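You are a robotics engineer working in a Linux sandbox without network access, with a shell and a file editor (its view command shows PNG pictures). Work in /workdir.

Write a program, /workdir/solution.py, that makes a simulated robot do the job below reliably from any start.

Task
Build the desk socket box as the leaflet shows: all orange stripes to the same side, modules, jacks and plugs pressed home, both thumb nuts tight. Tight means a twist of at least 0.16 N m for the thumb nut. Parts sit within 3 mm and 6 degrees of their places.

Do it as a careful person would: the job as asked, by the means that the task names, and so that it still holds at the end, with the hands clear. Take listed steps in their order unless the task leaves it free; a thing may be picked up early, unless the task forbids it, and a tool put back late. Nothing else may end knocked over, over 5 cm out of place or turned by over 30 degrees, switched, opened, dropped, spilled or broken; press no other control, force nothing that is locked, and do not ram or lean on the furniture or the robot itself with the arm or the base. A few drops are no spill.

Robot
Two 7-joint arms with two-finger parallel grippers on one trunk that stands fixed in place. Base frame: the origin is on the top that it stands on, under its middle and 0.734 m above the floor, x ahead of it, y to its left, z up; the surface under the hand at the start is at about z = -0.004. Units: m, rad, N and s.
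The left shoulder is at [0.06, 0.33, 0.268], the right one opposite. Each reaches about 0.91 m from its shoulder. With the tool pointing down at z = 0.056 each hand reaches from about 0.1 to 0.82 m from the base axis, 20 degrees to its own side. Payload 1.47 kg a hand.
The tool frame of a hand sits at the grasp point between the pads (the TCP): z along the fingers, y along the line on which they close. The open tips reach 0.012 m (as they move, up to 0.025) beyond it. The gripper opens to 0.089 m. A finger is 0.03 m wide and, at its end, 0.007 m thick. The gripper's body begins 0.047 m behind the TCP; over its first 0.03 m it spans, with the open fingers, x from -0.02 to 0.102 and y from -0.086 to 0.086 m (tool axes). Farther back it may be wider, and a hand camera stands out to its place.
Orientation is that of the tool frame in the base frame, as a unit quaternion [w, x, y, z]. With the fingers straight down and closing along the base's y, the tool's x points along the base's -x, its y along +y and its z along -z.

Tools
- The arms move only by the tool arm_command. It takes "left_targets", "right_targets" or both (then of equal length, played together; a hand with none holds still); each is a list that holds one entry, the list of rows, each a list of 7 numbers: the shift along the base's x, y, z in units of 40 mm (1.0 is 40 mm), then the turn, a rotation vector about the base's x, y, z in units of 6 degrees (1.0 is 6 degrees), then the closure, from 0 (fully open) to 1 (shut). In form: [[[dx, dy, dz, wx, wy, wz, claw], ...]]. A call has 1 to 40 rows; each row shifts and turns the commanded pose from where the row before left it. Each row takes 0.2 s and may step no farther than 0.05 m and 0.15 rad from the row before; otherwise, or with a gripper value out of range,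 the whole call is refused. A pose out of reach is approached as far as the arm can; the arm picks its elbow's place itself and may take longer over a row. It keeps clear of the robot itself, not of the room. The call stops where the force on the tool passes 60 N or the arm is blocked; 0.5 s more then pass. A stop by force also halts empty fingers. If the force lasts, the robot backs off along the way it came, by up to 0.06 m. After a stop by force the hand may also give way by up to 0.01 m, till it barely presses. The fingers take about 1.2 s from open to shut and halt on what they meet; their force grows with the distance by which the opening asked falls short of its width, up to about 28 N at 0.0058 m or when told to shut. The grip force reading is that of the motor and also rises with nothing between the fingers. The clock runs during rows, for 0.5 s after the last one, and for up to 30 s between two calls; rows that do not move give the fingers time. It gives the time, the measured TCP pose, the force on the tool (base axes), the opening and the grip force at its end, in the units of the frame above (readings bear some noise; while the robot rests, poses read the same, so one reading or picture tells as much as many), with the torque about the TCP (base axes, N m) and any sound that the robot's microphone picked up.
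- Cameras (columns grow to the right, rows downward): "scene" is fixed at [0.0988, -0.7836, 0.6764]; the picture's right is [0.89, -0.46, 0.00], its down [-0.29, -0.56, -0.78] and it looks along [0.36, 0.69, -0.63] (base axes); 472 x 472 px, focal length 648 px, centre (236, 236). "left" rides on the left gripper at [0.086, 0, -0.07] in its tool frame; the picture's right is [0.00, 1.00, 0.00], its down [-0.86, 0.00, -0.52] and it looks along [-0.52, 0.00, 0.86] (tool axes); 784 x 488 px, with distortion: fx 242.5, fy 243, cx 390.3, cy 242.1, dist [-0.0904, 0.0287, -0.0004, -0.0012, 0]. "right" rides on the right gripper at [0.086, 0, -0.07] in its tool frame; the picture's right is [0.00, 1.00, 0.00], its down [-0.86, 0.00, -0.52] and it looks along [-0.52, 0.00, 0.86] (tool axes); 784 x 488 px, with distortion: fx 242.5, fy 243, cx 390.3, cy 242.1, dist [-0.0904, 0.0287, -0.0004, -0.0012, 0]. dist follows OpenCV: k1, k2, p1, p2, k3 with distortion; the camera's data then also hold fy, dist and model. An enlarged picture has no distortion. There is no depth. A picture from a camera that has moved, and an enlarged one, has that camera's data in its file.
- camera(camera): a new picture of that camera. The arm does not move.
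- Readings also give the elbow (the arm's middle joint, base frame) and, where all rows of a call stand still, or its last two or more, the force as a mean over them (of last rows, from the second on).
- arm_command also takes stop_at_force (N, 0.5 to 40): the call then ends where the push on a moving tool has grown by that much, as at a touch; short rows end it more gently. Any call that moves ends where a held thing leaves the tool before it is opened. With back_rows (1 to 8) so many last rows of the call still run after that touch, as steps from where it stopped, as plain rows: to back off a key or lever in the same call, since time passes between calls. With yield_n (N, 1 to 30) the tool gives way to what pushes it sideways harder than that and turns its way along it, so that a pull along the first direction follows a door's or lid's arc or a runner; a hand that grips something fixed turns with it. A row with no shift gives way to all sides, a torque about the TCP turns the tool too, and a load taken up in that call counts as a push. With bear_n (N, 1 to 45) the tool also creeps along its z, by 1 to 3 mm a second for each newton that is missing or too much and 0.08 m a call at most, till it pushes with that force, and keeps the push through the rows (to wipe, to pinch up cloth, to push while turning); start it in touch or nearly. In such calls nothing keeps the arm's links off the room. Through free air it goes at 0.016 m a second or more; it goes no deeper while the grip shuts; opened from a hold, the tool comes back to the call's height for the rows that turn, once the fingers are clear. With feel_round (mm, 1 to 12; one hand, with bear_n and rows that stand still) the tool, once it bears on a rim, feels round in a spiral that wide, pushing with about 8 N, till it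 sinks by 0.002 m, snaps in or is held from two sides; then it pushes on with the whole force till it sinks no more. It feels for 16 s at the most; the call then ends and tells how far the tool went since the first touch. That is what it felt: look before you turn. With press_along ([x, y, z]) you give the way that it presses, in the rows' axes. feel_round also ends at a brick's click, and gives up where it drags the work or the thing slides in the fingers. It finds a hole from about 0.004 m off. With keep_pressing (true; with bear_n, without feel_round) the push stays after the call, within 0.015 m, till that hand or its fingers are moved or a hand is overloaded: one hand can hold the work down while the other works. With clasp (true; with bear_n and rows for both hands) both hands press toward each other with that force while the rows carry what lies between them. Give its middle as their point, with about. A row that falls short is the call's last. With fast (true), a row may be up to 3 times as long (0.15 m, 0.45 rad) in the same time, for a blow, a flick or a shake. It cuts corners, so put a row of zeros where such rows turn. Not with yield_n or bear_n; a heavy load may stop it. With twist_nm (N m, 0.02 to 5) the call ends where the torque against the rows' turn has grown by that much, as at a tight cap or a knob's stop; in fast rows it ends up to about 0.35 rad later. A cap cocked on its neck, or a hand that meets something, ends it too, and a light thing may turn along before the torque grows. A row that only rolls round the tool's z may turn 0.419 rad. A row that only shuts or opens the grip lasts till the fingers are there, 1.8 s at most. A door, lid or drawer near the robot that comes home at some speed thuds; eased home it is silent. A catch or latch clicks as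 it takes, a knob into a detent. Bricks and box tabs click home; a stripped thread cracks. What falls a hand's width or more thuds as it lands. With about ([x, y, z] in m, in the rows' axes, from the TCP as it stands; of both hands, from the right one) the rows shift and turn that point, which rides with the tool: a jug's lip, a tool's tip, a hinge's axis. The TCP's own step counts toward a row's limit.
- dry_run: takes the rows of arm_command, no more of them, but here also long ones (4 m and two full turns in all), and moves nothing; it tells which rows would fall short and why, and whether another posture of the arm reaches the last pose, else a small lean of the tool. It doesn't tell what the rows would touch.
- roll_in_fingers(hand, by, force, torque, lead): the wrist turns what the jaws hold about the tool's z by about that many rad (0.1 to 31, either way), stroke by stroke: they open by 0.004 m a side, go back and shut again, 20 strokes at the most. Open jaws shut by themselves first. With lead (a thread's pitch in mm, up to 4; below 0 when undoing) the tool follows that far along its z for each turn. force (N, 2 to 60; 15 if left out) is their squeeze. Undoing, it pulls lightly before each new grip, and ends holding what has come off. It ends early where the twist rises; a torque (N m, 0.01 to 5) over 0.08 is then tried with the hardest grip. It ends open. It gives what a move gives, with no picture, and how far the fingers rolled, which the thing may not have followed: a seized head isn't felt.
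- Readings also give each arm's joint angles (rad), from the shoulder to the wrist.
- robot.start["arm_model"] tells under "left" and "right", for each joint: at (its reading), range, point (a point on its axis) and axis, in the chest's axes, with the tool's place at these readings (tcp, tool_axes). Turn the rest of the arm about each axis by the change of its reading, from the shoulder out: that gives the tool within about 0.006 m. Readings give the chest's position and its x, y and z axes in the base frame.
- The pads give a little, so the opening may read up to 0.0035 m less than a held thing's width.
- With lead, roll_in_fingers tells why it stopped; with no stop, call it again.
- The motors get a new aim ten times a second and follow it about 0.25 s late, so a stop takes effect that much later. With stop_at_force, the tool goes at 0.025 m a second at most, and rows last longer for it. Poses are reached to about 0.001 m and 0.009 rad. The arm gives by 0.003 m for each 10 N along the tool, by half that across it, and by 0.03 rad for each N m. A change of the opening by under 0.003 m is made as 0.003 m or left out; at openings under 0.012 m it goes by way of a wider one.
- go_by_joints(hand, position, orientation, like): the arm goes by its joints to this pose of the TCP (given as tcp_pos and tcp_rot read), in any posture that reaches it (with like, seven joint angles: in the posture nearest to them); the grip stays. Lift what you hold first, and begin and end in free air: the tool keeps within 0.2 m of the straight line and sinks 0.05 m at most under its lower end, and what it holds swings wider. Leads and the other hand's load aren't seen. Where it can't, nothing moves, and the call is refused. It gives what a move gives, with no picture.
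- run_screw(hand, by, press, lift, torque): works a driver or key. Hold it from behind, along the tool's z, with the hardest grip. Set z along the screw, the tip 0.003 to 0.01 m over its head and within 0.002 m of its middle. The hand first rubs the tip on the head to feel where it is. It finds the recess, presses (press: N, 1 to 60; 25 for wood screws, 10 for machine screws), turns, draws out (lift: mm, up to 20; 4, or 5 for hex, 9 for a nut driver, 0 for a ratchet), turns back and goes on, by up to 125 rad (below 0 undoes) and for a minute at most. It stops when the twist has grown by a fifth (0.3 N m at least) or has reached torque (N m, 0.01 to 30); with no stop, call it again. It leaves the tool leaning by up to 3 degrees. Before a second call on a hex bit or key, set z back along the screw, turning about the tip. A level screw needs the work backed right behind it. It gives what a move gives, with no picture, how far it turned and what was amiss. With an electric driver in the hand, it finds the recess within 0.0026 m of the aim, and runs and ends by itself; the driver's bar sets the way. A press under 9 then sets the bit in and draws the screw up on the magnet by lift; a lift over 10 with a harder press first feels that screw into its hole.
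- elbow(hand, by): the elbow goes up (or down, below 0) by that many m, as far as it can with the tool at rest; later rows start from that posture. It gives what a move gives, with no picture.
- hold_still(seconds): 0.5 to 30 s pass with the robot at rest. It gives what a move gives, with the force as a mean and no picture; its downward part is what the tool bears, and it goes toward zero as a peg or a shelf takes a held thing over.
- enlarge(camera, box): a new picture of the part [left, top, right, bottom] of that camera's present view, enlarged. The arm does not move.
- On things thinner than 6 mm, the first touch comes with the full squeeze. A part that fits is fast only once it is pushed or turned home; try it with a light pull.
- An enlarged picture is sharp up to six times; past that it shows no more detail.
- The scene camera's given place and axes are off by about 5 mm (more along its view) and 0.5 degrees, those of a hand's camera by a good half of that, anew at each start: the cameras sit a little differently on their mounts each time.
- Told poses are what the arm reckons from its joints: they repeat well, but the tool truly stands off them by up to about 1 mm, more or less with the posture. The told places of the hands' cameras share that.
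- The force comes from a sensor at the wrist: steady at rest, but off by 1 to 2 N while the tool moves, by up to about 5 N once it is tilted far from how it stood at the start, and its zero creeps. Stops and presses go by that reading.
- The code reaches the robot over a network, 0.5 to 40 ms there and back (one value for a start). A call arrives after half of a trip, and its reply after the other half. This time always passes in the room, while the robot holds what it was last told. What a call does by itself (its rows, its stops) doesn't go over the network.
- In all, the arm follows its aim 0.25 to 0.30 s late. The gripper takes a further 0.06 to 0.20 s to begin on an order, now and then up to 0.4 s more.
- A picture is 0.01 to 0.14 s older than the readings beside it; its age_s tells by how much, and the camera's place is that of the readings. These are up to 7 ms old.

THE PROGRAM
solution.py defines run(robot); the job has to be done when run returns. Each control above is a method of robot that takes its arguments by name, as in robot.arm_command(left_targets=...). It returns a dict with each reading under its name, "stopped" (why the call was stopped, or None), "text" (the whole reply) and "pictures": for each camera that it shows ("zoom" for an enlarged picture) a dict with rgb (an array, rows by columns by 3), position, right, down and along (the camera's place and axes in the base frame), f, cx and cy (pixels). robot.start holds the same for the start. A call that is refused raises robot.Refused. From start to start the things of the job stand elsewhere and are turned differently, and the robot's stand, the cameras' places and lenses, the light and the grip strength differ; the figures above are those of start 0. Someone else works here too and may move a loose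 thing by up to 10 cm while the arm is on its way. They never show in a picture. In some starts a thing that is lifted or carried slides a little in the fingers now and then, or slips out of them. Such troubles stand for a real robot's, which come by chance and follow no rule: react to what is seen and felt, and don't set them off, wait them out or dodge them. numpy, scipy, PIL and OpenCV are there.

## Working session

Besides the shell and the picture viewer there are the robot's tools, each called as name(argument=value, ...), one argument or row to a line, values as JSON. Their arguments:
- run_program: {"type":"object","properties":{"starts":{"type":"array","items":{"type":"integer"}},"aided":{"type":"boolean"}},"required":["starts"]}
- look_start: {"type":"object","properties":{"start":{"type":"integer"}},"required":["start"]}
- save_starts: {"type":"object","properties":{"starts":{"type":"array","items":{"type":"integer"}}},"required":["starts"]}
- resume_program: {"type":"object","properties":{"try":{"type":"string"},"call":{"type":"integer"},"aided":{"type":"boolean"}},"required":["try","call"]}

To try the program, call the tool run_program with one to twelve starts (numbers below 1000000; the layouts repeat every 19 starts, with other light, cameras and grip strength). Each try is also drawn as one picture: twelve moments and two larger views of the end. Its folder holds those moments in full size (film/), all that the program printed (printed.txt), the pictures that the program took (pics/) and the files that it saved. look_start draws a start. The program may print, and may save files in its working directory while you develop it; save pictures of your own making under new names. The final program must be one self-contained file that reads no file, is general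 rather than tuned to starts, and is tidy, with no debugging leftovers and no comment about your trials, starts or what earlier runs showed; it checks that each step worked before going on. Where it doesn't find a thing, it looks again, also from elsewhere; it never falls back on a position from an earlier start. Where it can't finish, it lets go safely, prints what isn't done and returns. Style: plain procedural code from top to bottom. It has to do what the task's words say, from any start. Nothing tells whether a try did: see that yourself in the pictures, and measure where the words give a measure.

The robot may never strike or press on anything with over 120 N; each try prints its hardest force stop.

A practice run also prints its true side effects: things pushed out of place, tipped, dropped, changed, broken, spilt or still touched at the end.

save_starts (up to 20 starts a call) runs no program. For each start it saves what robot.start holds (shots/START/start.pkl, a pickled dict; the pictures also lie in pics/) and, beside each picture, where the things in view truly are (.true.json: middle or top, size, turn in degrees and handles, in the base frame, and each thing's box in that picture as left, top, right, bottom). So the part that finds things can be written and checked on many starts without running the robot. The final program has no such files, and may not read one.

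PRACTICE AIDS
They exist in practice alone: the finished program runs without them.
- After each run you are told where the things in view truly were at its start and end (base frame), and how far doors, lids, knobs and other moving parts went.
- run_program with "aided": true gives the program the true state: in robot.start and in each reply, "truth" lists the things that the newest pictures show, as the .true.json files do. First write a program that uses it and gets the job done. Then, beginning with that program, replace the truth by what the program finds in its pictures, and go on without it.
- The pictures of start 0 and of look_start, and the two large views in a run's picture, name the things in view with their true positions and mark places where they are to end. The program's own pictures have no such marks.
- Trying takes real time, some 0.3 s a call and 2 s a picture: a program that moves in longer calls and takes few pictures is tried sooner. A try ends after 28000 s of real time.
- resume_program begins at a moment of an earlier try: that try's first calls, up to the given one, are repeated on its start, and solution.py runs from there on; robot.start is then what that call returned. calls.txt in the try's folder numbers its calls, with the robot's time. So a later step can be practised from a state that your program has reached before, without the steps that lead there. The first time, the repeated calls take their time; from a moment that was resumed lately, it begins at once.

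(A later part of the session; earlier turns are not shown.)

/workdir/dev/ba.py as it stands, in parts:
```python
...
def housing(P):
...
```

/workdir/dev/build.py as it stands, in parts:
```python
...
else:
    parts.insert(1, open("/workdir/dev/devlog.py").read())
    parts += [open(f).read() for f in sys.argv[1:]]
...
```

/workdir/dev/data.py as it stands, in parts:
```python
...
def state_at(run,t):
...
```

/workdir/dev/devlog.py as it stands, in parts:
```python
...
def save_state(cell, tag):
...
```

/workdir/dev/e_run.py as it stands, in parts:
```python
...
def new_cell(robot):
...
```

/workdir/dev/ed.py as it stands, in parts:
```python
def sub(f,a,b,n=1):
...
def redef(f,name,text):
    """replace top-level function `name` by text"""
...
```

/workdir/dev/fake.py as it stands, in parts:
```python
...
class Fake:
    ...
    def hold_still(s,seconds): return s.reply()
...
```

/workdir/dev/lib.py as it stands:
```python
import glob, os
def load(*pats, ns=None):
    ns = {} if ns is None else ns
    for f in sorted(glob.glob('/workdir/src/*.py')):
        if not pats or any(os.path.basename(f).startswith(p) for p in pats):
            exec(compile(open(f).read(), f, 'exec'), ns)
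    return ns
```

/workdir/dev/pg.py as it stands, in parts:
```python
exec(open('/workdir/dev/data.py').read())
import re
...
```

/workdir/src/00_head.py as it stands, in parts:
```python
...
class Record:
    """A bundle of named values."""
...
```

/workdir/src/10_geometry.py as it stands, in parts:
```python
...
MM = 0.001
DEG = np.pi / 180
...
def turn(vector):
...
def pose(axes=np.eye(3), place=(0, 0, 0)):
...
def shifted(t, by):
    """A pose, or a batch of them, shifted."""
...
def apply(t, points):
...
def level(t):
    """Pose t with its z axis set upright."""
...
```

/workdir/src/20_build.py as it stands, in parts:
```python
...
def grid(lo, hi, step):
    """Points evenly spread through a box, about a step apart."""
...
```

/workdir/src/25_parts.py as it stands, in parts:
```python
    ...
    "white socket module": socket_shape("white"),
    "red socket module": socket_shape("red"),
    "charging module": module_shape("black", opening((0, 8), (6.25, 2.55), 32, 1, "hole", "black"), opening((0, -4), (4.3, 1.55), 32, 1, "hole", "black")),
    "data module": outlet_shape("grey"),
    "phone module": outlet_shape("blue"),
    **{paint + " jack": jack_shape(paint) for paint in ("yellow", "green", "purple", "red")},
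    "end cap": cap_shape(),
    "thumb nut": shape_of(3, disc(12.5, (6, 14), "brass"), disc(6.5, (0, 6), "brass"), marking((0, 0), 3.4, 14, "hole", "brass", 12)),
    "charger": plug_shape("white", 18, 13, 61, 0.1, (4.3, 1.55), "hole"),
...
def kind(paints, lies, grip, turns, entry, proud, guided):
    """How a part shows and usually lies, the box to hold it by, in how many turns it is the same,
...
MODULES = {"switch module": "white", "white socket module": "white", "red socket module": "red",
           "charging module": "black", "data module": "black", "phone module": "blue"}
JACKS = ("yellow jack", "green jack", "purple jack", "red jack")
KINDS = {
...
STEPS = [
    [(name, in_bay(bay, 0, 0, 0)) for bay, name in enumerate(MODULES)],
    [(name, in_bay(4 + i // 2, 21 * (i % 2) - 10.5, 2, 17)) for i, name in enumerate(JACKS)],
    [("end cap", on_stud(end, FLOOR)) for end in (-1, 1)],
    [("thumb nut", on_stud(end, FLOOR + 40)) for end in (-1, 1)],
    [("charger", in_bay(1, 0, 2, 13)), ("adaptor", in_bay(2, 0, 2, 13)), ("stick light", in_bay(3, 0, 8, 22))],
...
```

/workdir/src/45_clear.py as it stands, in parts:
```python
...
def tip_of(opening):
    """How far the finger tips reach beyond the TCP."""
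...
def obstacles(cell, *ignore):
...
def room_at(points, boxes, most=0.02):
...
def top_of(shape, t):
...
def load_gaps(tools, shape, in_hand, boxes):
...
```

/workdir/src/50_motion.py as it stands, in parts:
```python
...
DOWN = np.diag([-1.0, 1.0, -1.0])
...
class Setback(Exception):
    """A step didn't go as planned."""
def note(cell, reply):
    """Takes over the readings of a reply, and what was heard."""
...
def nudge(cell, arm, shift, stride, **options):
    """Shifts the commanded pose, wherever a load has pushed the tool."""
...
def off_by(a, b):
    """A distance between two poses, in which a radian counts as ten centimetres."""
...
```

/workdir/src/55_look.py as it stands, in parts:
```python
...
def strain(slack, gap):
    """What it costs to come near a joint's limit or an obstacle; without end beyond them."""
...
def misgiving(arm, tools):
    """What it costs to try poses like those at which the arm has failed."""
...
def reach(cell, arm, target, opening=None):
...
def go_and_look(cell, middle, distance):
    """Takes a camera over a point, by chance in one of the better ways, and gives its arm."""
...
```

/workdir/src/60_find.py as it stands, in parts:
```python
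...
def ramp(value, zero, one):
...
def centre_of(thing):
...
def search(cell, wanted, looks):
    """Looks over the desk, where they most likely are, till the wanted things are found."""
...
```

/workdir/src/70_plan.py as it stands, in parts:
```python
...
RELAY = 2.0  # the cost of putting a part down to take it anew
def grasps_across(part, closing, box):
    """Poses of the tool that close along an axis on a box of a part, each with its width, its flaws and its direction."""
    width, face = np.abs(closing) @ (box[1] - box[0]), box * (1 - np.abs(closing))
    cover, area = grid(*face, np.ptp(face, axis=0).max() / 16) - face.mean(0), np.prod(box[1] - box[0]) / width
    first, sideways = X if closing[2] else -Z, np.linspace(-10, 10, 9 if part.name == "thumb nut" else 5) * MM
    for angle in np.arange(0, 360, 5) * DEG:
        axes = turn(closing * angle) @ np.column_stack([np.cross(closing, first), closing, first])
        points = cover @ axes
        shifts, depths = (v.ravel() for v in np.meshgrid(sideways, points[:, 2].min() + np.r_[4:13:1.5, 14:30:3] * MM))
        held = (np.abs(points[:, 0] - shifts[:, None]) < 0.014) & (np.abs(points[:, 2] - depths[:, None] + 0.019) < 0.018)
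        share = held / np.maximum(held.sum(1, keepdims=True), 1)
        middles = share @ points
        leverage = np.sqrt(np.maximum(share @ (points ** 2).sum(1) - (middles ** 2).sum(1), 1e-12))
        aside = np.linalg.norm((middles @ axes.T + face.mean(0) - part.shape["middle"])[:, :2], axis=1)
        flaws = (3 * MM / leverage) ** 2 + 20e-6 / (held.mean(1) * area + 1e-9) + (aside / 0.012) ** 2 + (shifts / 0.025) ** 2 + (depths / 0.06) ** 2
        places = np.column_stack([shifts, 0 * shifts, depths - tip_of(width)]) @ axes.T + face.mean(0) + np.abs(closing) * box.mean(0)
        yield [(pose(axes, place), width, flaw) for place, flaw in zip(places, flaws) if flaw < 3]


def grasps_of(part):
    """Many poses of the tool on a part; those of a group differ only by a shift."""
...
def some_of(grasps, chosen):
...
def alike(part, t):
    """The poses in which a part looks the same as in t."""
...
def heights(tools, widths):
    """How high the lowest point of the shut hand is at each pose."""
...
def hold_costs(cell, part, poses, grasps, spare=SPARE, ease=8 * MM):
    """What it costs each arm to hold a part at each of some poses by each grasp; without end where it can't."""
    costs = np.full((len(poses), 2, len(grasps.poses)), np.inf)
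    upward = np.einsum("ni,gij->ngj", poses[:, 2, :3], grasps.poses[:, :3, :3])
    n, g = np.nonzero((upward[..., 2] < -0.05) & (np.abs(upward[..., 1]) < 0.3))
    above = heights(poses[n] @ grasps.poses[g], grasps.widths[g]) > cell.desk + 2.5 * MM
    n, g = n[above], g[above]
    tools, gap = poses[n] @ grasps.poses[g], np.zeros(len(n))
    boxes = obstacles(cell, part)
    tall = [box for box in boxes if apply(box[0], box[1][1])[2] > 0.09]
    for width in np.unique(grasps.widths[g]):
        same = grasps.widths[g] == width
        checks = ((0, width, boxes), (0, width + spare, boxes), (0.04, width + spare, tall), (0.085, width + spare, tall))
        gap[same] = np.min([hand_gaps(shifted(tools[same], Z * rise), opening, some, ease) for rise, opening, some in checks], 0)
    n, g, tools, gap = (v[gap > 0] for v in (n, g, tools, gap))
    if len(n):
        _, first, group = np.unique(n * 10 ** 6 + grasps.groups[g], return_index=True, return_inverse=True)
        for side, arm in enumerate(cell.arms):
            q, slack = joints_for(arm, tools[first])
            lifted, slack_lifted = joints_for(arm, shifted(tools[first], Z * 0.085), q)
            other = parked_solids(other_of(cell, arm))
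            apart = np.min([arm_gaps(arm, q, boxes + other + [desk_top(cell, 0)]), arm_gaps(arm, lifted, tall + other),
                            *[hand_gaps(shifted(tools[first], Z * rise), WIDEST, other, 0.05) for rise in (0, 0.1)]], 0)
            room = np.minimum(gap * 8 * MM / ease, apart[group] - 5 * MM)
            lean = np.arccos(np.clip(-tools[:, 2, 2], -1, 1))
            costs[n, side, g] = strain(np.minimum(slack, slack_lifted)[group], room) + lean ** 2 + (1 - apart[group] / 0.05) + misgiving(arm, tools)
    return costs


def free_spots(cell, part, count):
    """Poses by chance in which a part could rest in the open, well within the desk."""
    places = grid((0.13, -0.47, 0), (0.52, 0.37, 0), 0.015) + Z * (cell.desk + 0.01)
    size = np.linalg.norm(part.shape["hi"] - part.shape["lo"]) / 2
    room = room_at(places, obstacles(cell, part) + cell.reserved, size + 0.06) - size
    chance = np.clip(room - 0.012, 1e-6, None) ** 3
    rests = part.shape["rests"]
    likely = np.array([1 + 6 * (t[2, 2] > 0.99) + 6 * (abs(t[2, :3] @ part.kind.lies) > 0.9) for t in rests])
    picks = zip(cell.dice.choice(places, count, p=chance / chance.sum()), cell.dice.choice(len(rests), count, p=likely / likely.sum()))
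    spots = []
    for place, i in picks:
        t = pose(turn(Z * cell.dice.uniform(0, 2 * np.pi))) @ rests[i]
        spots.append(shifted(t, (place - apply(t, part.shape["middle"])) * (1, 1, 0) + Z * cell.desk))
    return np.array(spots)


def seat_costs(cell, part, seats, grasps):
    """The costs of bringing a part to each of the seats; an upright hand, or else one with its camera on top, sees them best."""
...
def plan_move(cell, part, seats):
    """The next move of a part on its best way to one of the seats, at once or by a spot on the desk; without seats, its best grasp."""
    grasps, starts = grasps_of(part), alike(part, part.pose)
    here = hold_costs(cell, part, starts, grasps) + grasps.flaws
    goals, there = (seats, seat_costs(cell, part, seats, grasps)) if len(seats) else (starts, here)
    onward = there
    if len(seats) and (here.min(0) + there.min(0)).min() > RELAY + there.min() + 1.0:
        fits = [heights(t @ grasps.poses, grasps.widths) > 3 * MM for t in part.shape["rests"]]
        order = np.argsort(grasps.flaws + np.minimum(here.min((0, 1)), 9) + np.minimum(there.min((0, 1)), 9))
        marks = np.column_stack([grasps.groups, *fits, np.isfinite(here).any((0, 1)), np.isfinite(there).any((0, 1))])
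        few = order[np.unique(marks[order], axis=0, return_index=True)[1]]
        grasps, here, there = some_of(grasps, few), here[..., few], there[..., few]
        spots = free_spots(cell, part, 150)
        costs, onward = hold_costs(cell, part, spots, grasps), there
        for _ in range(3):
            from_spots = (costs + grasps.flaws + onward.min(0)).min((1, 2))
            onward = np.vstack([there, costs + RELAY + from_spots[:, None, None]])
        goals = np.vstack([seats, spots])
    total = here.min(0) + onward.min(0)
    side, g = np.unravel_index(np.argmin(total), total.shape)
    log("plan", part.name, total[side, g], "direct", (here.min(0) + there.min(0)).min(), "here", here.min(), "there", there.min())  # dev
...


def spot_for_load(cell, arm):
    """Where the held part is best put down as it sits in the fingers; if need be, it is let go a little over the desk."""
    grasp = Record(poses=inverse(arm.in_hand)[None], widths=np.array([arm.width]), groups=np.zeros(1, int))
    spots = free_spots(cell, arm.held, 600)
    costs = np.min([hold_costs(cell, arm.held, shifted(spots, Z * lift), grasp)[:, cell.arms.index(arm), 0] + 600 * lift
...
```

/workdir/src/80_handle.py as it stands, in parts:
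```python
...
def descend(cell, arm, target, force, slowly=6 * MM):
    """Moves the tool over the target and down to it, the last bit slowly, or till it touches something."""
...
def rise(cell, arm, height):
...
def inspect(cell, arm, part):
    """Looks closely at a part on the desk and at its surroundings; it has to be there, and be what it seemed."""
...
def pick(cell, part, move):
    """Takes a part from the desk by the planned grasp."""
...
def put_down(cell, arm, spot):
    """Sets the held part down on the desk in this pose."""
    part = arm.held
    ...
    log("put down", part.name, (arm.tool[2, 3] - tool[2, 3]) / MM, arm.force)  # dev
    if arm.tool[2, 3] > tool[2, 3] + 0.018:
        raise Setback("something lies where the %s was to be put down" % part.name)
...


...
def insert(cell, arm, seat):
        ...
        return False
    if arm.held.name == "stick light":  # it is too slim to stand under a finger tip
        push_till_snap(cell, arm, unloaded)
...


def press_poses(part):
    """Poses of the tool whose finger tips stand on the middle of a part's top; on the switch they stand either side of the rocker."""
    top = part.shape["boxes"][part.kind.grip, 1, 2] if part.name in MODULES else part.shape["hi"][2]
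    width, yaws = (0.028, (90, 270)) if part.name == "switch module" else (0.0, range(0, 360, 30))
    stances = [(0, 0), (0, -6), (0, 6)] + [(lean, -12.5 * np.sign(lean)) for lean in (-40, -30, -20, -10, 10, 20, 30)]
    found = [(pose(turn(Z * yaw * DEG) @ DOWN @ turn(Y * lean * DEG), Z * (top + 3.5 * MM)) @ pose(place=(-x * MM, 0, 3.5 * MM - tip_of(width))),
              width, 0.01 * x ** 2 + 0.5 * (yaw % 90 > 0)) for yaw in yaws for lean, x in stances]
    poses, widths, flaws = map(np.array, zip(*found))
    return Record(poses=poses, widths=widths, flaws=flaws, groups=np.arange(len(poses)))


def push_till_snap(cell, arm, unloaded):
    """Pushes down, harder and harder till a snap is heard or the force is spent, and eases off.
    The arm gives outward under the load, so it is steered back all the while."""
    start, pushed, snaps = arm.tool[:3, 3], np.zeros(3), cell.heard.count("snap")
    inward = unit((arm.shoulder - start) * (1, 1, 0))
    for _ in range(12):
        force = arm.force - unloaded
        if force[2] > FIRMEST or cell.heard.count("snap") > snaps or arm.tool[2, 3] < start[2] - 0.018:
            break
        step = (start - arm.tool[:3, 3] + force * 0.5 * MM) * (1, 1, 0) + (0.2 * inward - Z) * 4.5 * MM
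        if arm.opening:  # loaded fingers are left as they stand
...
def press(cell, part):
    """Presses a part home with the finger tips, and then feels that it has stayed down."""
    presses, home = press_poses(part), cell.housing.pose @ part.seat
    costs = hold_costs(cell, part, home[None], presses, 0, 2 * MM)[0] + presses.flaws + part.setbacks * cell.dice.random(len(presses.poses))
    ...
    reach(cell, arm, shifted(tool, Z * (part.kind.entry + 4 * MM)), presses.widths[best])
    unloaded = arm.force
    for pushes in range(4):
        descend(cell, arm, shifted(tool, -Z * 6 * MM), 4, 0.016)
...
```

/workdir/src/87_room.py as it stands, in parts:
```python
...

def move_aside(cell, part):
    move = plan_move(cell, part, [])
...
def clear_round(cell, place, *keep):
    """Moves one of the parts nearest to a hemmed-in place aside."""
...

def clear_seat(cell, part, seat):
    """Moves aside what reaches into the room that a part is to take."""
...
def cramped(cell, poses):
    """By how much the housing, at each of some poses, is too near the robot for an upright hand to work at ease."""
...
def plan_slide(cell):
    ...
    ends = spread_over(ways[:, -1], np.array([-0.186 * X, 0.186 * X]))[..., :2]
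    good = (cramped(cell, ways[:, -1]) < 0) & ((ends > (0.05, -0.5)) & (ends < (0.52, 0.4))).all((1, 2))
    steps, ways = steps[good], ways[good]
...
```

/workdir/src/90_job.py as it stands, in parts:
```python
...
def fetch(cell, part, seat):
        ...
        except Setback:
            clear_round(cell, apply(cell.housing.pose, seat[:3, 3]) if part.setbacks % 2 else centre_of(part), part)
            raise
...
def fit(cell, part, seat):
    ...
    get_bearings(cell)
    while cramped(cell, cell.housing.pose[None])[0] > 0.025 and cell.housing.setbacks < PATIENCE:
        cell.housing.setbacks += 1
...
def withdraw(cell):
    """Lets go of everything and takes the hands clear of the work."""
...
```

```bash
cd /workdir && grep -n "def level" -A4 src/10_geometry.py; grep -n "def shifted" -A7 src/10_geometry.py; grep -n "def save_state" -A14 dev/*.py | cut -c1-200; cat > /tmp/e.py <<'E'
exec(open('/workdir/dev/ed.py').read())
sub('70','if flaw < 3]','if flaw < 3 + 2 * (part.name == "thumb nut")]')
sub('70','''    above = heights(poses[n] @ grasps.poses[g], grasps.widths[g]) > cell.desk + 2.5 * MM
    n, g = n[above], g[above]
''','''    height = heights(poses[n] @ grasps.poses[g], grasps.widths[g]) - cell.desk
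    n, g, height = (v[height > 1.2 * MM] for v in (n, g, height))
''')
sub('70','n, g, tools, gap = (v[gap > 0] for v in (n, g, tools, gap))','n, g, height, tools, gap = (v[gap > 0] for v in (n, g, height, tools, gap))')
sub('70','''            lean = np.arccos(np.clip(-tools[:, 2, 2], -1, 1))
            costs[n, side, g] = strain(np.minimum(slack, slack_lifted)[group], room) + lean ** 2 + (1 - apart[group] / 0.05) + misgiving(arm, tools)
''','''            costs[n, side, g] = strain(np.minimum(slack, slack_lifted)[group], room) + awkward + (1 - apart[group] / 0.05) + misgiving(arm, tools)
''')
sub('70','''return_index=True, return_inverse=True)
        for side''','''return_index=True, return_inverse=True)
        awkward = np.arccos(np.clip(-tools[:, 2, 2], -1, 1)) ** 2 + 3 * ramp(height, 2.5 * MM, 1.2 * MM)
        for side''')
redef('80','press_poses','''
def press_poses(part):
    """Poses of the tool whose finger tips stand on a point of a part's top; on the switch they stand either side of the rocker."""
    width, yaws = (0.028, (90, 270)) if part.name == "switch module" else (0.0, range(0, 360, 30))
    stances = [(0, 0), (0, -6), (0, 6)] + [(lean, -12.5 * np.sign(lean)) for lean in (-40, -30, -20, -10, 10, 20, 30)]
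    found = [(pose(turn(Z * yaw * DEG) @ DOWN @ turn(Y * lean * DEG), Z * 3.5 * MM) @ pose(place=(-x * MM, 0, 3.5 * MM - tip_of(width))),
              width, 0.01 * x ** 2 + 0.5 * (yaw % 90 > 0)) for yaw in yaws for lean, x in stances]
    poses, widths, flaws = map(np.array, zip(*found))
    return Record(poses=poses, widths=widths, flaws=flaws, groups=np.arange(len(poses)))


def plan_press(cell, part, tops):
    """The arm, the tool's pose and the opening that best press on a part's top, which may go on through some more poses."""
    presses = press_poses(part)
    costs = hold_costs(cell, part, tops, presses, 0, 2 * MM).max(0) + presses.flaws + part.setbacks * cell.dice.random(len(presses.poses))
    costs += [[3 * off_by(arm.tool, tops[0] @ t) for t in presses.poses] for arm in cell.arms]
    side, best = np.unravel_index(np.argmin(costs), costs.shape)
    if np.isinf(costs[side, best]):
        raise Setback("found no way to press the %s" % part.name)
    return cell.arms[side], tops[0] @ presses.poses[best], presses.widths[best]
''')
s=open('/workdir/src/80_handle.py').read()
a=s.index('    presses, home = press_poses(part)'); b=s.index('    unloaded = arm.force\n    for pushes')
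s=s[:a]+'''    top = part.shape["boxes"][part.kind.grip, 1, 2] if part.name in MODULES else part.shape["hi"][2]
    arm, tool, opening = plan_press(cell, part, shifted(cell.housing.pose @ part.seat, Z * top)[None])
    reach(cell, arm, shifted(tool, Z * (part.kind.entry + 4 * MM)), opening)
'''+s[b:]
open('/workdir/src/80_handle.py','w').write(s)
redef('87','move_aside','''
def drag_out(cell, part):
    """Sets the finger tips lightly on a part that they can't get round, and draws it toward the open."""
    inspect(cell, go_and_look(cell, centre_of(part), 0.24), part)
    middle, shifts = centre_of(part), np.array([turn(Z * bearing) @ X * 0.035 for bearing in np.arange(0, 360, 15) * DEG])
    ways = np.array([shifted(part.pose, shift * share) for shift in shifts for share in (0.2, 0.5, 1)])
    room = load_gaps(ways, part.shape, np.eye(4), obstacles(cell, part)).reshape(len(shifts), -1).sum(1)
    shift = shifts[np.argmax(room - 0.1 * np.linalg.norm(middle + shifts - (0.35, 0, 0), axis=1))]
    top = pose(level(part.pose)[:3, :3], (*middle[:2], top_of(part.shape, part.pose)))
    arm, tool, opening = plan_press(cell, part, np.array([top, shifted(top, shift)]))
    reach(cell, arm, shifted(tool, Z * 0.04), opening)
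    descend(cell, arm, shifted(tool, -Z * 8 * MM), 3, 0.012)
    log("drag", part.name, shift, (arm.tool[:3, 3] - tool[:3, 3]) / MM, arm.force)  # dev
    nudge(cell, arm, -Z * 2.5 * MM, 1.3 * MM)
    log("drag down", arm.force)  # dev
    nudge(cell, arm, shift, 3 * MM, stop_at_force=12)
    log("dragged", (arm.tool[:3, 3] - tool[:3, 3]) / MM, arm.force)  # dev
    part.pose = shifted(part.pose, (arm.tool[:3, 3] - tool[:3, 3]) * (1, 1, 0))
    rise(cell, arm, 0.07)
    inspect(cell, arm, part)


def move_aside(cell, part):
    try:
        move = plan_move(cell, part, [])
    except Setback:
        drag_out(cell, part)
        raise
    pick(cell, part, move)
    put_down(cell, move.arm, spot_for_load(cell, move.arm))
''')
sub('87','def clear_seat(','''def make_room(cell, part, seats):
    """Tries one of the things that may help where a part can't be carried to its seat."""
    if np.isinf(seat_costs(cell, part, seats, grasps_of(part)).min()):
        clear_round(cell, seats[0, :3, 3], part)
    elif part.setbacks % 2:
        clear_round(cell, centre_of(part), part)
    else:
        drag_out(cell, part)


def clear_seat(''')
sub('90','clear_round(cell, apply(cell.housing.pose, seat[:3, 3]) if part.setbacks % 2 else centre_of(part), part)','make_room(cell, part, cell.housing.pose @ seats)')
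sub('90','> 0.025 and cell.housing','> 0.012 * (part.setbacks < 3) and cell.housing')
sub('87','(cramped(cell, ways[:, -1]) < 0)','(cramped(cell, ways[:, -1]) < -5 * MM)')
E
python3 /tmp/e.py; cat > /tmp/a.py <<'E'
exec(open('/workdir/dev/data.py').read())
c=state_at('034_start60',1352)
def log(*a): print('   ',*[np.round(x,2) if not isinstance(x,str) else x for x in a])
import lib
seats=dict((n,s) for st in STEPS for n,s in st)
for name in ['thumb nut','charger','stick light','end cap','red jack','switch module','phone module']:
    p=[p for p in c.parts if p.name==name][-1]; old=(p.pose,p.seated); p.seated=False
    hid=[(o,o.pose) for o in c.parts if o is not p and (c.parts.index(o)>c.parts.index(p) or not o.seated)]
    for o,_ in hid: o.pose=None
    seen=set()
    for r in p.shape['rests']:
        key=tuple(np.round(r[2,:3],1)) if name!='thumb nut' else round(r[2,2],1)
        if key in seen: continue
        seen.add(key)
        p.pose=shifted(pose(turn(Z*0.4))@r,(0.33,-0.33,c.desk)); t0=time.time()
        print(name,r[2,:3],end='')
        try: plan_move(c,p,c.housing.pose@alike(p,seats[name] if p.seat is None else p.seat))
        except Setback as e: print(e)
    p.pose,p.seated=old
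    for o,t in hid: o.pose=t
E
time python3 /tmp/a.py
```

```text
56:def level(t):
57-    """Pose t with its z axis set upright."""
58-    return pose(turn(np.cross(t[:3, 2], Z)) @ t[:3, :3], t[:3, 3])
59-
60-
31:def shifted(t, by):
32-    """A pose, or a batch of them, shifted."""
33-    t = np.array(t)
34-    t[..., :3, 3] += by
35-    return t
36-
37-
38-def nudged(t, step, about):
dev/devlog.py:34:def save_state(cell, tag):
dev/devlog.py-35-    note(cell, cell.robot.hold_still(seconds=0.5))
dev/devlog.py-36-    d = dict(desk=cell.desk, things=[{k: plain(v, cell) for k, v in vars(t).items() if k not in ("shape", "kind")} for t in cell.things],
dev/devlog.py-37-             arms=[{k: plain(v, cell) for k, v in vars(a).items()} for a in cell.arms], calls=DEV.get("calls", 0), t=DEV["t"], dice=cell.dice,
dev/devlog.py-38-             extra={k: v for k, v in vars(cell).items() if k not in ("robot", "arms", "things", "parts", "housing", "leaflet", "stand", "dice", "desk")})
dev/devlog.py-39-    for a in d["arms"]: a["lens"] = dict(a["lens"], rgb=np.zeros(np.shape(a["lens"]["rgb"])[:2] + (0,)))
dev/devlog.py-40-    os.makedirs("state", exist_ok=True); pickle.dump(d, open("state/%04d.pkl" % d["calls"], "wb")); log("STATE", tag, "call", d["calls"])
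dev/devlog.py-41-def load_state(robot, path):
dev/devlog.py-42-    d = pickle.load(open(path, "rb")); st = pickle.load(open("/workdir/shots/0/start.pkl", "rb"))
dev/devlog.py-43-    cell = new_cell(Record(start=st, Refused=robot.Refused)); cell.robot = Counted(robot); cell.desk = d["desk"]; cell.dice = d["dice"]; vars(cell).update(d["extra"])
dev/devlog.py-44-    for o, v in zip(cell.things + cell.arms, d["things"] + d["arms"]):
dev/devlog.py-45-        vars(o).update({k: cell.things[x[1]] if isinstance(x, tuple) and x[:1] == ("thing",) else x for k, x in v.items() if k not in ("margin",)})
dev/devlog.py-46-    DEV["calls"] = d["calls"]; DEV["t"] = d["t"]; DEV["has_home"] = "home" in d["things"][0]
dev/devlog.py-47-    return cell
dev/devlog.py-48-def resumed(robot):
thumb nut [0. 0. 1.]    plan thumb nut 4.75 direct 4.75 here 1.68 there 1.86
thumb nut [0.508 0.508 0.696]    plan thumb nut 6.17 direct 6.17 here 1.55 there 1.86
thumb nut [ 1. -0. -0.]    plan thumb nut 9.84 direct inf here 1.61 there 1.86
thumb nut [ 0.  0. -1.]    plan thumb nut inf direct inf here 3.57 there 1.86
found no way to carry the thumb nut
charger [1. 0. 0.]    plan charger 4.72 direct 4.72 here 0.36 there 0.12
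charger [-0.  1. -0.]    plan charger 4.98 direct 4.98 here 0.58 there 0.12
charger [ 0. -1.  0.]    plan charger 4.78 direct 4.78 here 0.36 there 0.12
charger [-1.  0. -0.]    plan charger 5.06 direct 5.06 here 0.57 there 0.12
charger [ 0.  0. -1.]    plan charger 8.39 direct inf here 0.23 there 0.12
stick light [0. 0. 1.]    plan stick light 1.15 direct 1.15 here 0.24 there 0.17
stick light [1. 0. 0.]    plan stick light 4.23 direct 7.36 here 0.41 there 0.17
stick light [-0.  1. -0.]    plan stick light 7.58 direct 10.19 here 1.12 there 0.17
stick light [-0. -1.  0.]    plan stick light 6.18 direct 9.62 here 0.63 there 0.17
stick light [-1.  0.  0.]    plan stick light 4.56 direct 8.51 here 0.61 there 0.17
stick light [-0. -0. -1.]    plan stick light 10.69 direct inf here 0.24 there 0.17
end cap [0. 0. 1.]    plan end cap 1.3 direct 1.3 here 0.24 there 0.11
end cap [1. 0. 0.]    plan end cap 3.95 direct 7.21 here 0.38 there 0.11
end cap [-1.  0.  0.]    plan end cap 4.32 direct 16.75 here 0.49 there 0.11
end cap [ 0.  0. -1.]    plan end cap 9.04 direct inf here 0.24 there 0.11
red jack [-0. -0.  1.]    plan red jack 2.02 direct 2.02 here 0.52 there 0.65
red jack [0.    0.996 0.093]    plan red jack 5.95 direct inf here 0.75 there 0.66
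red jack [ 0.    -0.996  0.093]    plan red jack 5.55 direct 10.58 here 0.83 there 0.66
red jack [ 0.997 -0.     0.08 ]    plan red jack 6.13 direct 7.77 here 0.78 there 0.66
red jack [-0.997 -0.     0.08 ]    plan red jack 6.49 direct 9.36 here 0.76 there 0.66
red jack [-0. -0. -1.]    plan red jack inf direct inf here 1.19 there 0.66
found no way to carry the red jack
switch module [-0. -0.  1.]    plan switch module 1.21 direct 1.21 here 0.31 there 0.35
switch module [ 0.996 -0.     0.091]    plan switch module 4.06 direct 5.53 here 0.59 there 0.35
switch module [0.    0.996 0.091]    plan switch module 4.18 direct 5.3 here 0.77 there 0.35
switch module [-0.    -0.996  0.091]    plan switch module 4.08 direct inf here 0.6 there 0.35
switch module [-0.996  0.     0.091]    plan switch module 4.18 direct 7.06 here 0.76 there 0.35
switch module [-0. -0. -1.]    plan switch module 10.78 direct inf here 0.53 there 0.35
phone module [-0. -0.  1.]    plan phone module 1.31 direct 1.31 here 0.31 there 0.22
phone module [ 0.996 -0.     0.091]    plan phone module 3.97 direct 5.32 here 0.59 there 0.22
phone module [0.    0.996 0.091]    plan phone module 4.05 direct 12.67 here 0.76 there 0.22
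phone module [ 0.    -0.996  0.091]    plan phone module 3.87 direct 10.77 here 0.59 there 0.22
phone module [-0.996 -0.     0.091]    plan phone module 4.05 direct 6.8 here 0.76 there 0.22
phone module [-0. -0. -1.]    plan phone module inf direct inf here 1.0 there 0.22
found no way to carry the phone module
real	1m3.733s
user	1m40.896s
sys	0m2.473s
```

```bash
cd /workdir && cat > /tmp/e.py <<'E'
exec(open('/workdir/dev/ed.py').read())
redef('70','free_spots','''
def free_spots(cell, part, count, favour):
    """Poses by chance in which a part could rest in the open, well within the desk, mostly on its favoured faces."""
    places = grid((0.13, -0.47, 0), (0.52, 0.37, 0), 0.015) + Z * (cell.desk + 0.01)
    size = np.linalg.norm(part.shape["hi"] - part.shape["lo"]) / 2
    room = room_at(places, obstacles(cell, part) + cell.reserved, size + 0.06) - size
    chance = np.clip(room - 0.012, 1e-6, None) ** 3
    rests = part.shape["rests"]
    likely = favour * np.array([1 + 6 * (abs(t[2, 2]) > 0.99) + 6 * (abs(t[2, :3] @ part.kind.lies) > 0.9) for t in rests])
    picks = zip(cell.dice.choice(places, count, p=chance / chance.sum()), cell.dice.choice(len(rests), count, p=likely / likely.sum()))
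    spots = []
    for place, i in picks:
        t = pose(turn(Z * cell.dice.uniform(0, 2 * np.pi))) @ rests[i]
        spots.append(shifted(t, (place - apply(t, part.shape["middle"])) * (1, 1, 0) + Z * cell.desk))
    return np.array(spots)


def from_above(tools):
    """Whether the fingers point downward and close about level."""
    return (tools[..., 2, 2] < -0.05) & (np.abs(tools[..., 2, 1]) < 0.3)
''')
sub('70','''        fits = [heights(t @ grasps.poses, grasps.widths) > 3 * MM for t in part.shape["rests"]]
''','''        fits = np.array([(heights(t @ grasps.poses, grasps.widths) > 2 * MM) & from_above(t @ grasps.poses) for t in part.shape["rests"]])
        ends = np.array([np.isfinite(costs).any((0, 1)) for costs in (here, there)])
''')
sub('70','''np.column_stack([grasps.groups, *fits, np.isfinite(here).any((0, 1)), np.isfinite(there).any((0, 1))])''','''np.column_stack([grasps.groups, *fits, *ends])''')
sub('70','''free_spots(cell, part, 150)''','''free_spots(cell, part, 150, 0.001 * 30.0 ** (fits @ ends.T).sum(1))''')
sub('70','''free_spots(cell, arm.held, 600)''','''free_spots(cell, arm.held, 600, 0.01 + from_above(arm.held.shape["rests"] @ grasp.poses))''')
E
cp -r src /tmp/src_before && python3 /tmp/e.py; time python3 /tmp/a.py
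```

```text
thumb nut [0. 0. 1.]    plan thumb nut 4.75 direct 4.75 here 1.68 there 1.86
thumb nut [0.508 0.508 0.696]    plan thumb nut 6.17 direct 6.17 here 1.55 there 1.86
thumb nut [ 1. -0. -0.]    plan thumb nut 8.73 direct inf here 1.61 there 1.86
thumb nut [ 0.  0. -1.]    plan thumb nut inf direct inf here 3.57 there 1.86
found no way to carry the thumb nut
charger [1. 0. 0.]    plan charger 4.72 direct 4.72 here 0.36 there 0.12
charger [-0.  1. -0.]    plan charger 4.98 direct 4.98 here 0.58 there 0.12
charger [ 0. -1.  0.]    plan charger 4.78 direct 4.78 here 0.36 there 0.12
charger [-1.  0. -0.]    plan charger 5.06 direct 5.06 here 0.57 there 0.12
charger [ 0.  0. -1.]    plan charger 8.47 direct inf here 0.23 there 0.12
stick light [0. 0. 1.]    plan stick light 1.15 direct 1.15 here 0.24 there 0.17
stick light [1. 0. 0.]    plan stick light 4.16 direct 7.36 here 0.41 there 0.17
stick light [-0.  1. -0.]    plan stick light 7.56 direct 10.19 here 1.12 there 0.17
stick light [-0. -1.  0.]    plan stick light 6.22 direct 9.62 here 0.63 there 0.17
stick light [-1.  0.  0.]    plan stick light 4.56 direct 8.51 here 0.61 there 0.17
stick light [-0. -0. -1.]    plan stick light 10.01 direct inf here 0.24 there 0.17
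end cap [0. 0. 1.]    plan end cap 1.3 direct 1.3 here 0.24 there 0.11
end cap [1. 0. 0.]    plan end cap 3.85 direct 7.21 here 0.38 there 0.11
end cap [-1.  0.  0.]    plan end cap 4.32 direct 16.75 here 0.49 there 0.11
end cap [ 0.  0. -1.]    plan end cap 7.65 direct inf here 0.24 there 0.11
red jack [-0. -0.  1.]    plan red jack 2.02 direct 2.02 here 0.52 there 0.65
red jack [0.    0.996 0.093]    plan red jack 5.95 direct inf here 0.75 there 0.66
red jack [ 0.    -0.996  0.093]    plan red jack 5.55 direct 10.58 here 0.83 there 0.66
red jack [ 0.997 -0.     0.08 ]    plan red jack 6.12 direct 7.77 here 0.78 there 0.66
red jack [-0.997 -0.     0.08 ]    plan red jack 6.49 direct 9.36 here 0.76 there 0.66
red jack [-0. -0. -1.]    plan red jack inf direct inf here 1.19 there 0.66
found no way to carry the red jack
switch module [-0. -0.  1.]    plan switch module 1.21 direct 1.21 here 0.31 there 0.35
switch module [ 0.996 -0.     0.091]    plan switch module 4.09 direct 5.53 here 0.59 there 0.35
switch module [0.    0.996 0.091]    plan switch module 4.18 direct 5.3 here 0.77 there 0.35
switch module [-0.    -0.996  0.091]    plan switch module 4.08 direct inf here 0.6 there 0.35
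switch module [-0.996  0.     0.091]    plan switch module 4.18 direct 7.06 here 0.76 there 0.35
switch module [-0. -0. -1.]    plan switch module 10.77 direct inf here 0.53 there 0.35
phone module [-0. -0.  1.]    plan phone module 1.31 direct 1.31 here 0.31 there 0.22
phone module [ 0.996 -0.     0.091]    plan phone module 3.93 direct 5.32 here 0.59 there 0.22
phone module [0.    0.996 0.091]    plan phone module 4.05 direct 12.67 here 0.76 there 0.22
phone module [ 0.    -0.996  0.091]    plan phone module 3.93 direct 10.77 here 0.59 there 0.22
phone module [-0.996 -0.     0.091]    plan phone module 4.05 direct 6.8 here 0.76 there 0.22
phone module [-0. -0. -1.]    plan phone module inf direct inf here 1.0 there 0.22
found no way to carry the phone module
real	1m10.364s
user	1m50.754s
sys	0m2.893s
```

```bash
cd /workdir && cat > /tmp/b.py <<'E'
exec(open('/workdir/dev/data.py').read())
c=state_at('034_start60',1352)
for name in ['thumb nut','red jack','phone module']:
    p=[p for p in c.parts if p.name==name][-1]; g=grasps_of(p); rests=np.array(p.shape['rests'])
    for up in ((0,0,-1),(1,0,0),(0,0,1)):
        i=np.argmax(rests[:,2,:3]@up); t=rests[i]@g.poses
        lean=np.round(np.degrees(np.arccos(np.clip(-t[:,2,2],-1,1)))*np.sign(t[:,2,0])/5)*5
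        cy=np.abs(g.poses[:,1,1])>0.9
        fit=(heights(t,g.widths)>1.2*MM)&from_above(t)&cy
        gg=some_of(g,fit); spots=free_spots(c,p,20,np.eye(len(rests))[i])
        cs=np.isfinite(hold_costs(c,p,spots,gg)).any(1)
        print(name,up,{int(l):int(cs[:,lean[fit]==l].any(1).sum()) for l in np.unique(lean[fit])})
E
time python3 /tmp/b.py
```

```text
thumb nut (0, 0, -1) {-25: 16, -20: 16, -15: 19, -10: 18, -5: 17, 0: 17, 5: 18, 10: 18, 15: 19, 20: 19, 25: 19}
thumb nut (1, 0, 0) {-45: 17, -40: 18, -35: 18, -30: 18, -25: 20, -20: 19, -15: 16, -10: 15, -5: 14, 0: 14, 5: 15, 10: 15, 15: 17, 20: 18, 25: 19, 30: 17, 35: 18, 40: 17, 45: 16, 50: 17, 55: 13, 60: 10, 65: 8, 70: 7}
thumb nut (0, 0, 1) {-45: 13, -40: 15, -35: 15, -30: 17, -25: 17, -20: 18, -15: 15, -10: 14, -5: 11, 0: 12, 5: 14, 10: 15, 15: 18, 20: 17, 25: 17, 30: 14, 35: 14, 40: 13, 45: 12, 50: 11, 55: 11, 60: 6, 65: 6, 70: 4}
red jack (0, 0, -1) {-30: 18, -25: 18, -20: 18, -15: 17, -10: 15, -5: 15, 0: 15, 5: 15, 10: 14, 15: 15, 20: 17, 25: 19, 30: 19}
red jack (1, 0, 0) {-45: 13, -40: 14, -35: 16, -30: 17, -25: 17, -20: 20, -15: 18, -10: 17, -5: 16, 0: 16, 5: 17, 10: 18, 15: 19, 20: 20, 25: 20, 30: 18, 35: 18, 40: 17, 45: 16, 50: 14, 55: 13, 60: 9, 65: 7, 70: 4}
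red jack (0, 0, 1) {-50: 14, -45: 15, -40: 17, -35: 18, -30: 18, -25: 19, -20: 18, -15: 17, -10: 15, -5: 15, 0: 15, 5: 15, 10: 15, 15: 17, 20: 17, 25: 18, 30: 18, 35: 18, 40: 17, 45: 17, 50: 18, 55: 13, 60: 9, 65: 8, 70: 7, 75: 6}
phone module (0, 0, -1) {-25: 19, -20: 20, -15: 20, -10: 18, -5: 17, 0: 17, 5: 18, 10: 18, 15: 20, 20: 20, 25: 19}
phone module (1, 0, 0) {-50: 14, -45: 15, -40: 16, -35: 16, -30: 17, -25: 17, -20: 17, -15: 17, -10: 17, -5: 17, 0: 15, 5: 16, 10: 17, 15: 18, 20: 18, 25: 17, 30: 17, 35: 18, 40: 18, 45: 17, 50: 17, 55: 16, 60: 14, 65: 9, 70: 5, 75: 3}
phone module (0, 0, 1) {-50: 13, -45: 14, -40: 15, -35: 15, -30: 17, -25: 19, -20: 19, -15: 18, -10: 19, -5: 18, 0: 19, 5: 19, 10: 19, 15: 19, 20: 18, 25: 19, 30: 17, 35: 15, 40: 17, 45: 17, 50: 18, 55: 18, 60: 9, 65: 5, 70: 5, 75: 3}
real	0m4.430s
user	0m7.567s
sys	0m0.271s
```

```bash
cd /workdir && cat > /tmp/e.py <<'E'
exec(open('/workdir/dev/ed.py').read())
redef('70','plan_move','''
def plan_relays(cell, part, grasps, here, there):
    """Spots to put a part down on the way, a choice of its grasps, and what it costs to go on by each spot and grasp.
    A part that lies on its face can only be laid on its side from a little over the desk."""
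    lift = 0.01 * (part.pose[2, 2] < -0.9)
    resting = [t @ grasps.poses for t in part.shape["rests"]]
    clearance = np.array([np.where(from_above(tools), heights(tools, grasps.widths), -1) for tools in resting]) - 2 * MM
    ends = np.array([np.isfinite(costs).any((0, 1)) for costs in (here, there)])
    order = np.argsort(grasps.flaws + np.minimum(here.min((0, 1)), 9) + np.minimum(there.min((0, 1)), 9))
    marks = np.column_stack([grasps.groups, *(clearance > 0), *(clearance > -lift), *ends])
    few = order[np.unique(marks[order], axis=0, return_index=True)[1]]
    grasps, there = some_of(grasps, few), there[..., few]
    spots = free_spots(cell, part, 150, 30.0 ** ((clearance > -lift) @ ends.T).sum(1))
    taking = laying = hold_costs(cell, part, spots, grasps)
    if lift:
        laying = np.minimum(taking, hold_costs(cell, part, shifted(spots, Z * lift), grasps) + RELAY)
    onward = there
    for _ in range(3):
        from_spots = (taking + grasps.flaws + onward.min(0)).min((1, 2))
        onward = np.vstack([there, laying + RELAY + from_spots[:, None, None]])
    return spots, few, onward


def plan_move(cell, part, seats):
    """The next move of a part on its best way to one of the seats, at once or by a spot on the desk; without seats, its best grasp."""
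    grasps, starts = grasps_of(part), alike(part, part.pose)
    here = hold_costs(cell, part, starts, grasps) + grasps.flaws
    goals, onward = (seats, seat_costs(cell, part, seats, grasps)) if len(seats) else (starts, here)
    direct, there = (here.min(0) + onward.min(0)).min(), onward.min()  # dev
    if len(seats) and (here.min(0) + onward.min(0)).min() > RELAY + onward.min() + 1.0:
        spots, few, onward = plan_relays(cell, part, grasps, here, onward)
        goals, grasps, here = np.vstack([seats, spots]), some_of(grasps, few), here[..., few]
    total = here.min(0) + onward.min(0)
    side, g = np.unravel_index(np.argmin(total), total.shape)
    log("plan", part.name, total[side, g], "direct", direct, "here", here.min(), "there", there)  # dev
    if np.isinf(total[side, g]):
        raise Setback("found no way to carry the %s" % part.name)
    goal = np.argmin(onward[:, side, g])
    return Record(arm=cell.arms[side], start=starts[np.argmin(here[:, side, g])], grasp=grasps.poses[g], width=grasps.widths[g],
                  goal=goals[goal], seat=goal if goal < len(seats) else None)
''')
sub('87','top = pose(level(part.pose)[:3, :3], (*middle[:2]','top = pose(turn(Z * np.arctan2(part.pose[1, 0], part.pose[0, 0])), (*middle[:2]')
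sub('/workdir/dev/devlog.py','''    note(cell, cell.robot.hold_still(seconds=0.5))
''','''    try: note(cell, cell.robot.hold_still(seconds=0.5))
    except Setback as e: log("SETBACK", e)
''')
E
python3 /tmp/e.py; sed -i 's/if key in seen: continue/if key in seen or r[2,2]>-0.9: continue/' /tmp/a.py; time python3 /tmp/a.py
```

```text
thumb nut [ 0.  0. -1.]    plan thumb nut inf direct inf here 3.57 there 1.86
found no way to carry the thumb nut
charger [ 0.  0. -1.]    plan charger 8.39 direct inf here 0.23 there 0.12
stick light [-0. -0. -1.]    plan stick light 9.25 direct inf here 0.24 there 0.17
end cap [ 0.  0. -1.]    plan end cap 7.6 direct inf here 0.24 there 0.11
red jack [-0. -0. -1.]    plan red jack inf direct inf here 1.19 there 0.65
found no way to carry the red jack
switch module [-0. -0. -1.]    plan switch module 11.13 direct inf here 0.53 there 0.35
phone module [-0. -0. -1.]    plan phone module 15.99 direct inf here 1.0 there 0.22
real	0m22.540s
user	0m36.056s
sys	0m0.885s
```

```bash
cd /workdir && cat > /tmp/b.py <<'E'
exec(open('/workdir/dev/data.py').read())
c=state_at('034_start60',1352)
for name in ['thumb nut','red jack']:
    p=[p for p in c.parts if p.name==name][-1]; g=grasps_of(p); rests=np.array(p.shape['rests'])
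    i=np.argmax(rests[:,2,:3]@(0,0,-1)); t=rests[i]@g.poses
    lean=np.round(np.degrees(np.arccos(np.clip(-t[:,2,2],-1,1)))*np.sign(t[:,2,0])/5)*5
    fit=(heights(t,g.widths)>1.2*MM)&from_above(t)
    here=np.isfinite(hold_costs(c,p,alike(p,shifted(pose(turn(Z*0.4))@rests[i],(0.33,-0.33,c.desk))),g)).any((0,1))
    for up in ((1,0,0),(0,1,0)):
        t2=rests[np.argmax(rests[:,2,:3]@up)]@g.poses
        h=np.where(from_above(t2),heights(t2,g.widths),-1)
        print(name,up,{int(l):(round(h[fit&(lean==l)].max()/MM,1), int(here[lean==l].sum())) for l in np.unique(lean[fit])})
E
time python3 /tmp/b.py | sed 's/np.float64//g'
```

```text
thumb nut (1, 0, 0) {-25: ((-12.9), 2), -20: ((-16.5), 2), -15: ((-22.6), 6), -10: ((-28.4), 12), -5: ((-29.0), 26), 0: ((-1000.0), 36), 5: ((-81.2), 26), 10: ((-81.6), 12), 15: ((-76.3), 6), 20: ((-70.3), 2), 25: ((-58.9), 2)}
thumb nut (0, 1, 0) {-25: ((-1000.0), 2), -20: ((-1000.0), 2), -15: ((-1000.0), 6), -10: ((-1000.0), 12), -5: ((-1000.0), 26), 0: ((-1000.0), 36), 5: ((-1000.0), 26), 10: ((-1000.0), 12), 15: ((-1000.0), 6), 20: ((-1000.0), 2), 25: ((-1000.0), 2)}
red jack (1, 0, 0) {-40: ((-1000.0), 2), -35: ((-1000.0), 2), -30: ((-15.0), 4), -25: ((-17.2), 6), -20: ((-23.2), 14), -15: ((-29.3), 20), -10: ((-35.0), 32), -5: ((-1000.0), 44), 0: ((-1000.0), 60), 5: ((-1000.0), 44), 10: ((-87.4), 32), 15: ((-82.5), 20), 20: ((-76.9), 14), 25: ((-71.0), 6), 30: ((-60.0), 4), 35: ((-1000.0), 2), 40: ((-1000.0), 2)}
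red jack (0, 1, 0) {-40: ((-11.2), 2), -35: ((-12.7), 2), -30: ((-13.9), 4), -25: ((-18.2), 6), -20: ((-23.7), 14), -15: ((-29.8), 20), -10: ((-35.5), 32), -5: ((-1000.0), 44), 0: ((-1000.0), 60), 5: ((-1000.0), 44), 10: ((-87.7), 32), 15: ((-83.0), 20), 20: ((-77.4), 14), 25: ((-72.0), 6), 30: ((-60.5), 4), 35: ((-48.5), 2), 40: ((-36.2), 2)}
real	0m1.233s
user	0m1.734s
sys	0m0.132s
```

```bash
cd /workdir && cat > /tmp/e.py <<'E'
exec(open('/workdir/dev/ed.py').read())
sub('70','lift = 0.01 * (part','lift = 0.02 * (part')
sub('70','150, 30.0 **','150, 8 **')
sub('80','> tool[2, 3] + 0.018:','> tool[2, 3] + 0.021:')
E
python3 /tmp/e.py; time python3 /tmp/a.py; cat dev/build.py | head -30; sed -n 48,70p dev/devlog.py | cut -c1-200; dev/S 034_start60 survey;  dev/S 034_start57 survey; dev/S 034_start49 survey
```

```text
thumb nut [ 0.  0. -1.]    plan thumb nut 21.85 direct inf here 3.57 there 1.86
charger [ 0.  0. -1.]    plan charger 8.39 direct inf here 0.23 there 0.12
stick light [-0. -0. -1.]    plan stick light 8.43 direct inf here 0.24 there 0.17
end cap [ 0.  0. -1.]    plan end cap 7.66 direct inf here 0.24 there 0.11
red jack [-0. -0. -1.]    plan red jack 15.51 direct inf here 1.19 there 0.65
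switch module [-0. -0. -1.]    plan switch module 10.88 direct inf here 0.53 there 0.35
phone module [-0. -0. -1.]    plan phone module 14.77 direct inf here 1.0 there 0.22
"""build.py [experiment.py] -> dev build with logging; build.py final -> tidy solution.py"""
import glob, sys
final = sys.argv[1:] == ["final"]
parts = [open(f).read().rstrip("\n") for f in sorted(glob.glob("/workdir/src/*.py"))]
if final:
    parts = ["\n".join(l for l in p.split("\n") if not l.endswith("# dev")) for p in parts]
else:
    parts.insert(1, open("/workdir/dev/devlog.py").read())
    parts += [open(f).read() for f in sys.argv[1:]]
open("/workdir/solution.py", "w").write("\n\n\n".join(parts) + "\n")
    return cell
def resumed(robot):
    """The saved state that belongs to the moment that this run is resumed from, or None."""
    import glob
    st = robot.start
    if "time" not in st: return load_state(robot, "/workdir/" + open("/workdir/dev/resume.txt").read().strip())
    if st["time"] < 0.1: return None
    for f in sorted(glob.glob("/workdir/runs/*/state/*.pkl"), reverse=True):
        d = pickle.load(open(f, "rb"))
        if abs(d["t"] - st["time"]) < 1.0 and all(np.abs(a["q"] - st[a["hand"] + "_joint angles"]).max() < 0.04 for a in d["arms"]):
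            log("RESUMED", f, d["t"], st["time"]); cell = load_state(robot, f); note(cell, st); return cell
    raise RuntimeError("no state for %s" % st["time"])
034_start60 survey 50; survey 699; survey 713; survey 725; survey 731; survey 755; survey 761; survey 782; survey 787; survey 792
034_start57 survey 41; survey 83
034_start49 survey 40
real	0m25.167s
user	0m39.598s
sys	0m1.103s
```

```bash
cd /workdir && cat > dev/e_flip.py <<'E'
def attempt(cell, f, *a):
    try: return f(cell, *a)
    except (Setback, cell.robot.Refused) as e: log("SETBACK", e)
def see(cell, part):
    search(cell, [part], 4); inspect(cell, go_and_look(cell, centre_of(part), 0.22), part); log("UP", part.name, part.pose[2, :3])
def flip(cell, part):
    global seat_costs
    keep = seat_costs
    try:
        seat_costs = lambda cell, part, seats, grasps: hold_costs(cell, part, shifted(seats, Z * 0.008), grasps) + grasps.flaws
        move = plan_move(cell, part, free_spots(cell, part, 12, np.array([t[2, 2] < -0.9 for t in part.shape["rests"]])))
    finally: seat_costs = keep
    pick(cell, part, move); put_down(cell, move.arm, move.goal); log("WANTED", move.goal[2, :3])
def real_run(robot):
    cell = new_cell(robot)
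    for _ in range(3): attempt(cell, get_bearings)
    for name in ("charger", "red socket module", "green jack", "thumb nut", "end cap", "switch module"):
        part = [p for p in cell.parts if p.name == name][-1]
        if part.pose is not None: attempt(cell, drag_out, part); attempt(cell, free_hands)
    for name in ("thumb nut", "red jack"):
        part = [p for p in cell.parts if p.name == name][0]; seat = [s for st in STEPS for n, s in st if n == name][0]
        for _ in range(5):
            attempt(cell, free_hands); attempt(cell, see, part)
            if part.pose is None: continue
            if part.pose[2, 2] < -0.9: break
            attempt(cell, flip, part)
        log("BACK"); save_state(cell, "flipped")
        for _ in range(5):
            attempt(cell, free_hands); attempt(cell, search, [part], 5)
            if part.pose is not None and attempt(cell, fetch, part, seat): log("FETCHED"); break
    withdraw(cell)
E
python3 dev/build.py dev/e_run.py dev/e_flip.py && python3 dev/lint.py
```

```text
undefined set()
unused {'jack_shape', 'on_stud'}
attempt SHADOWS {'f'}
```

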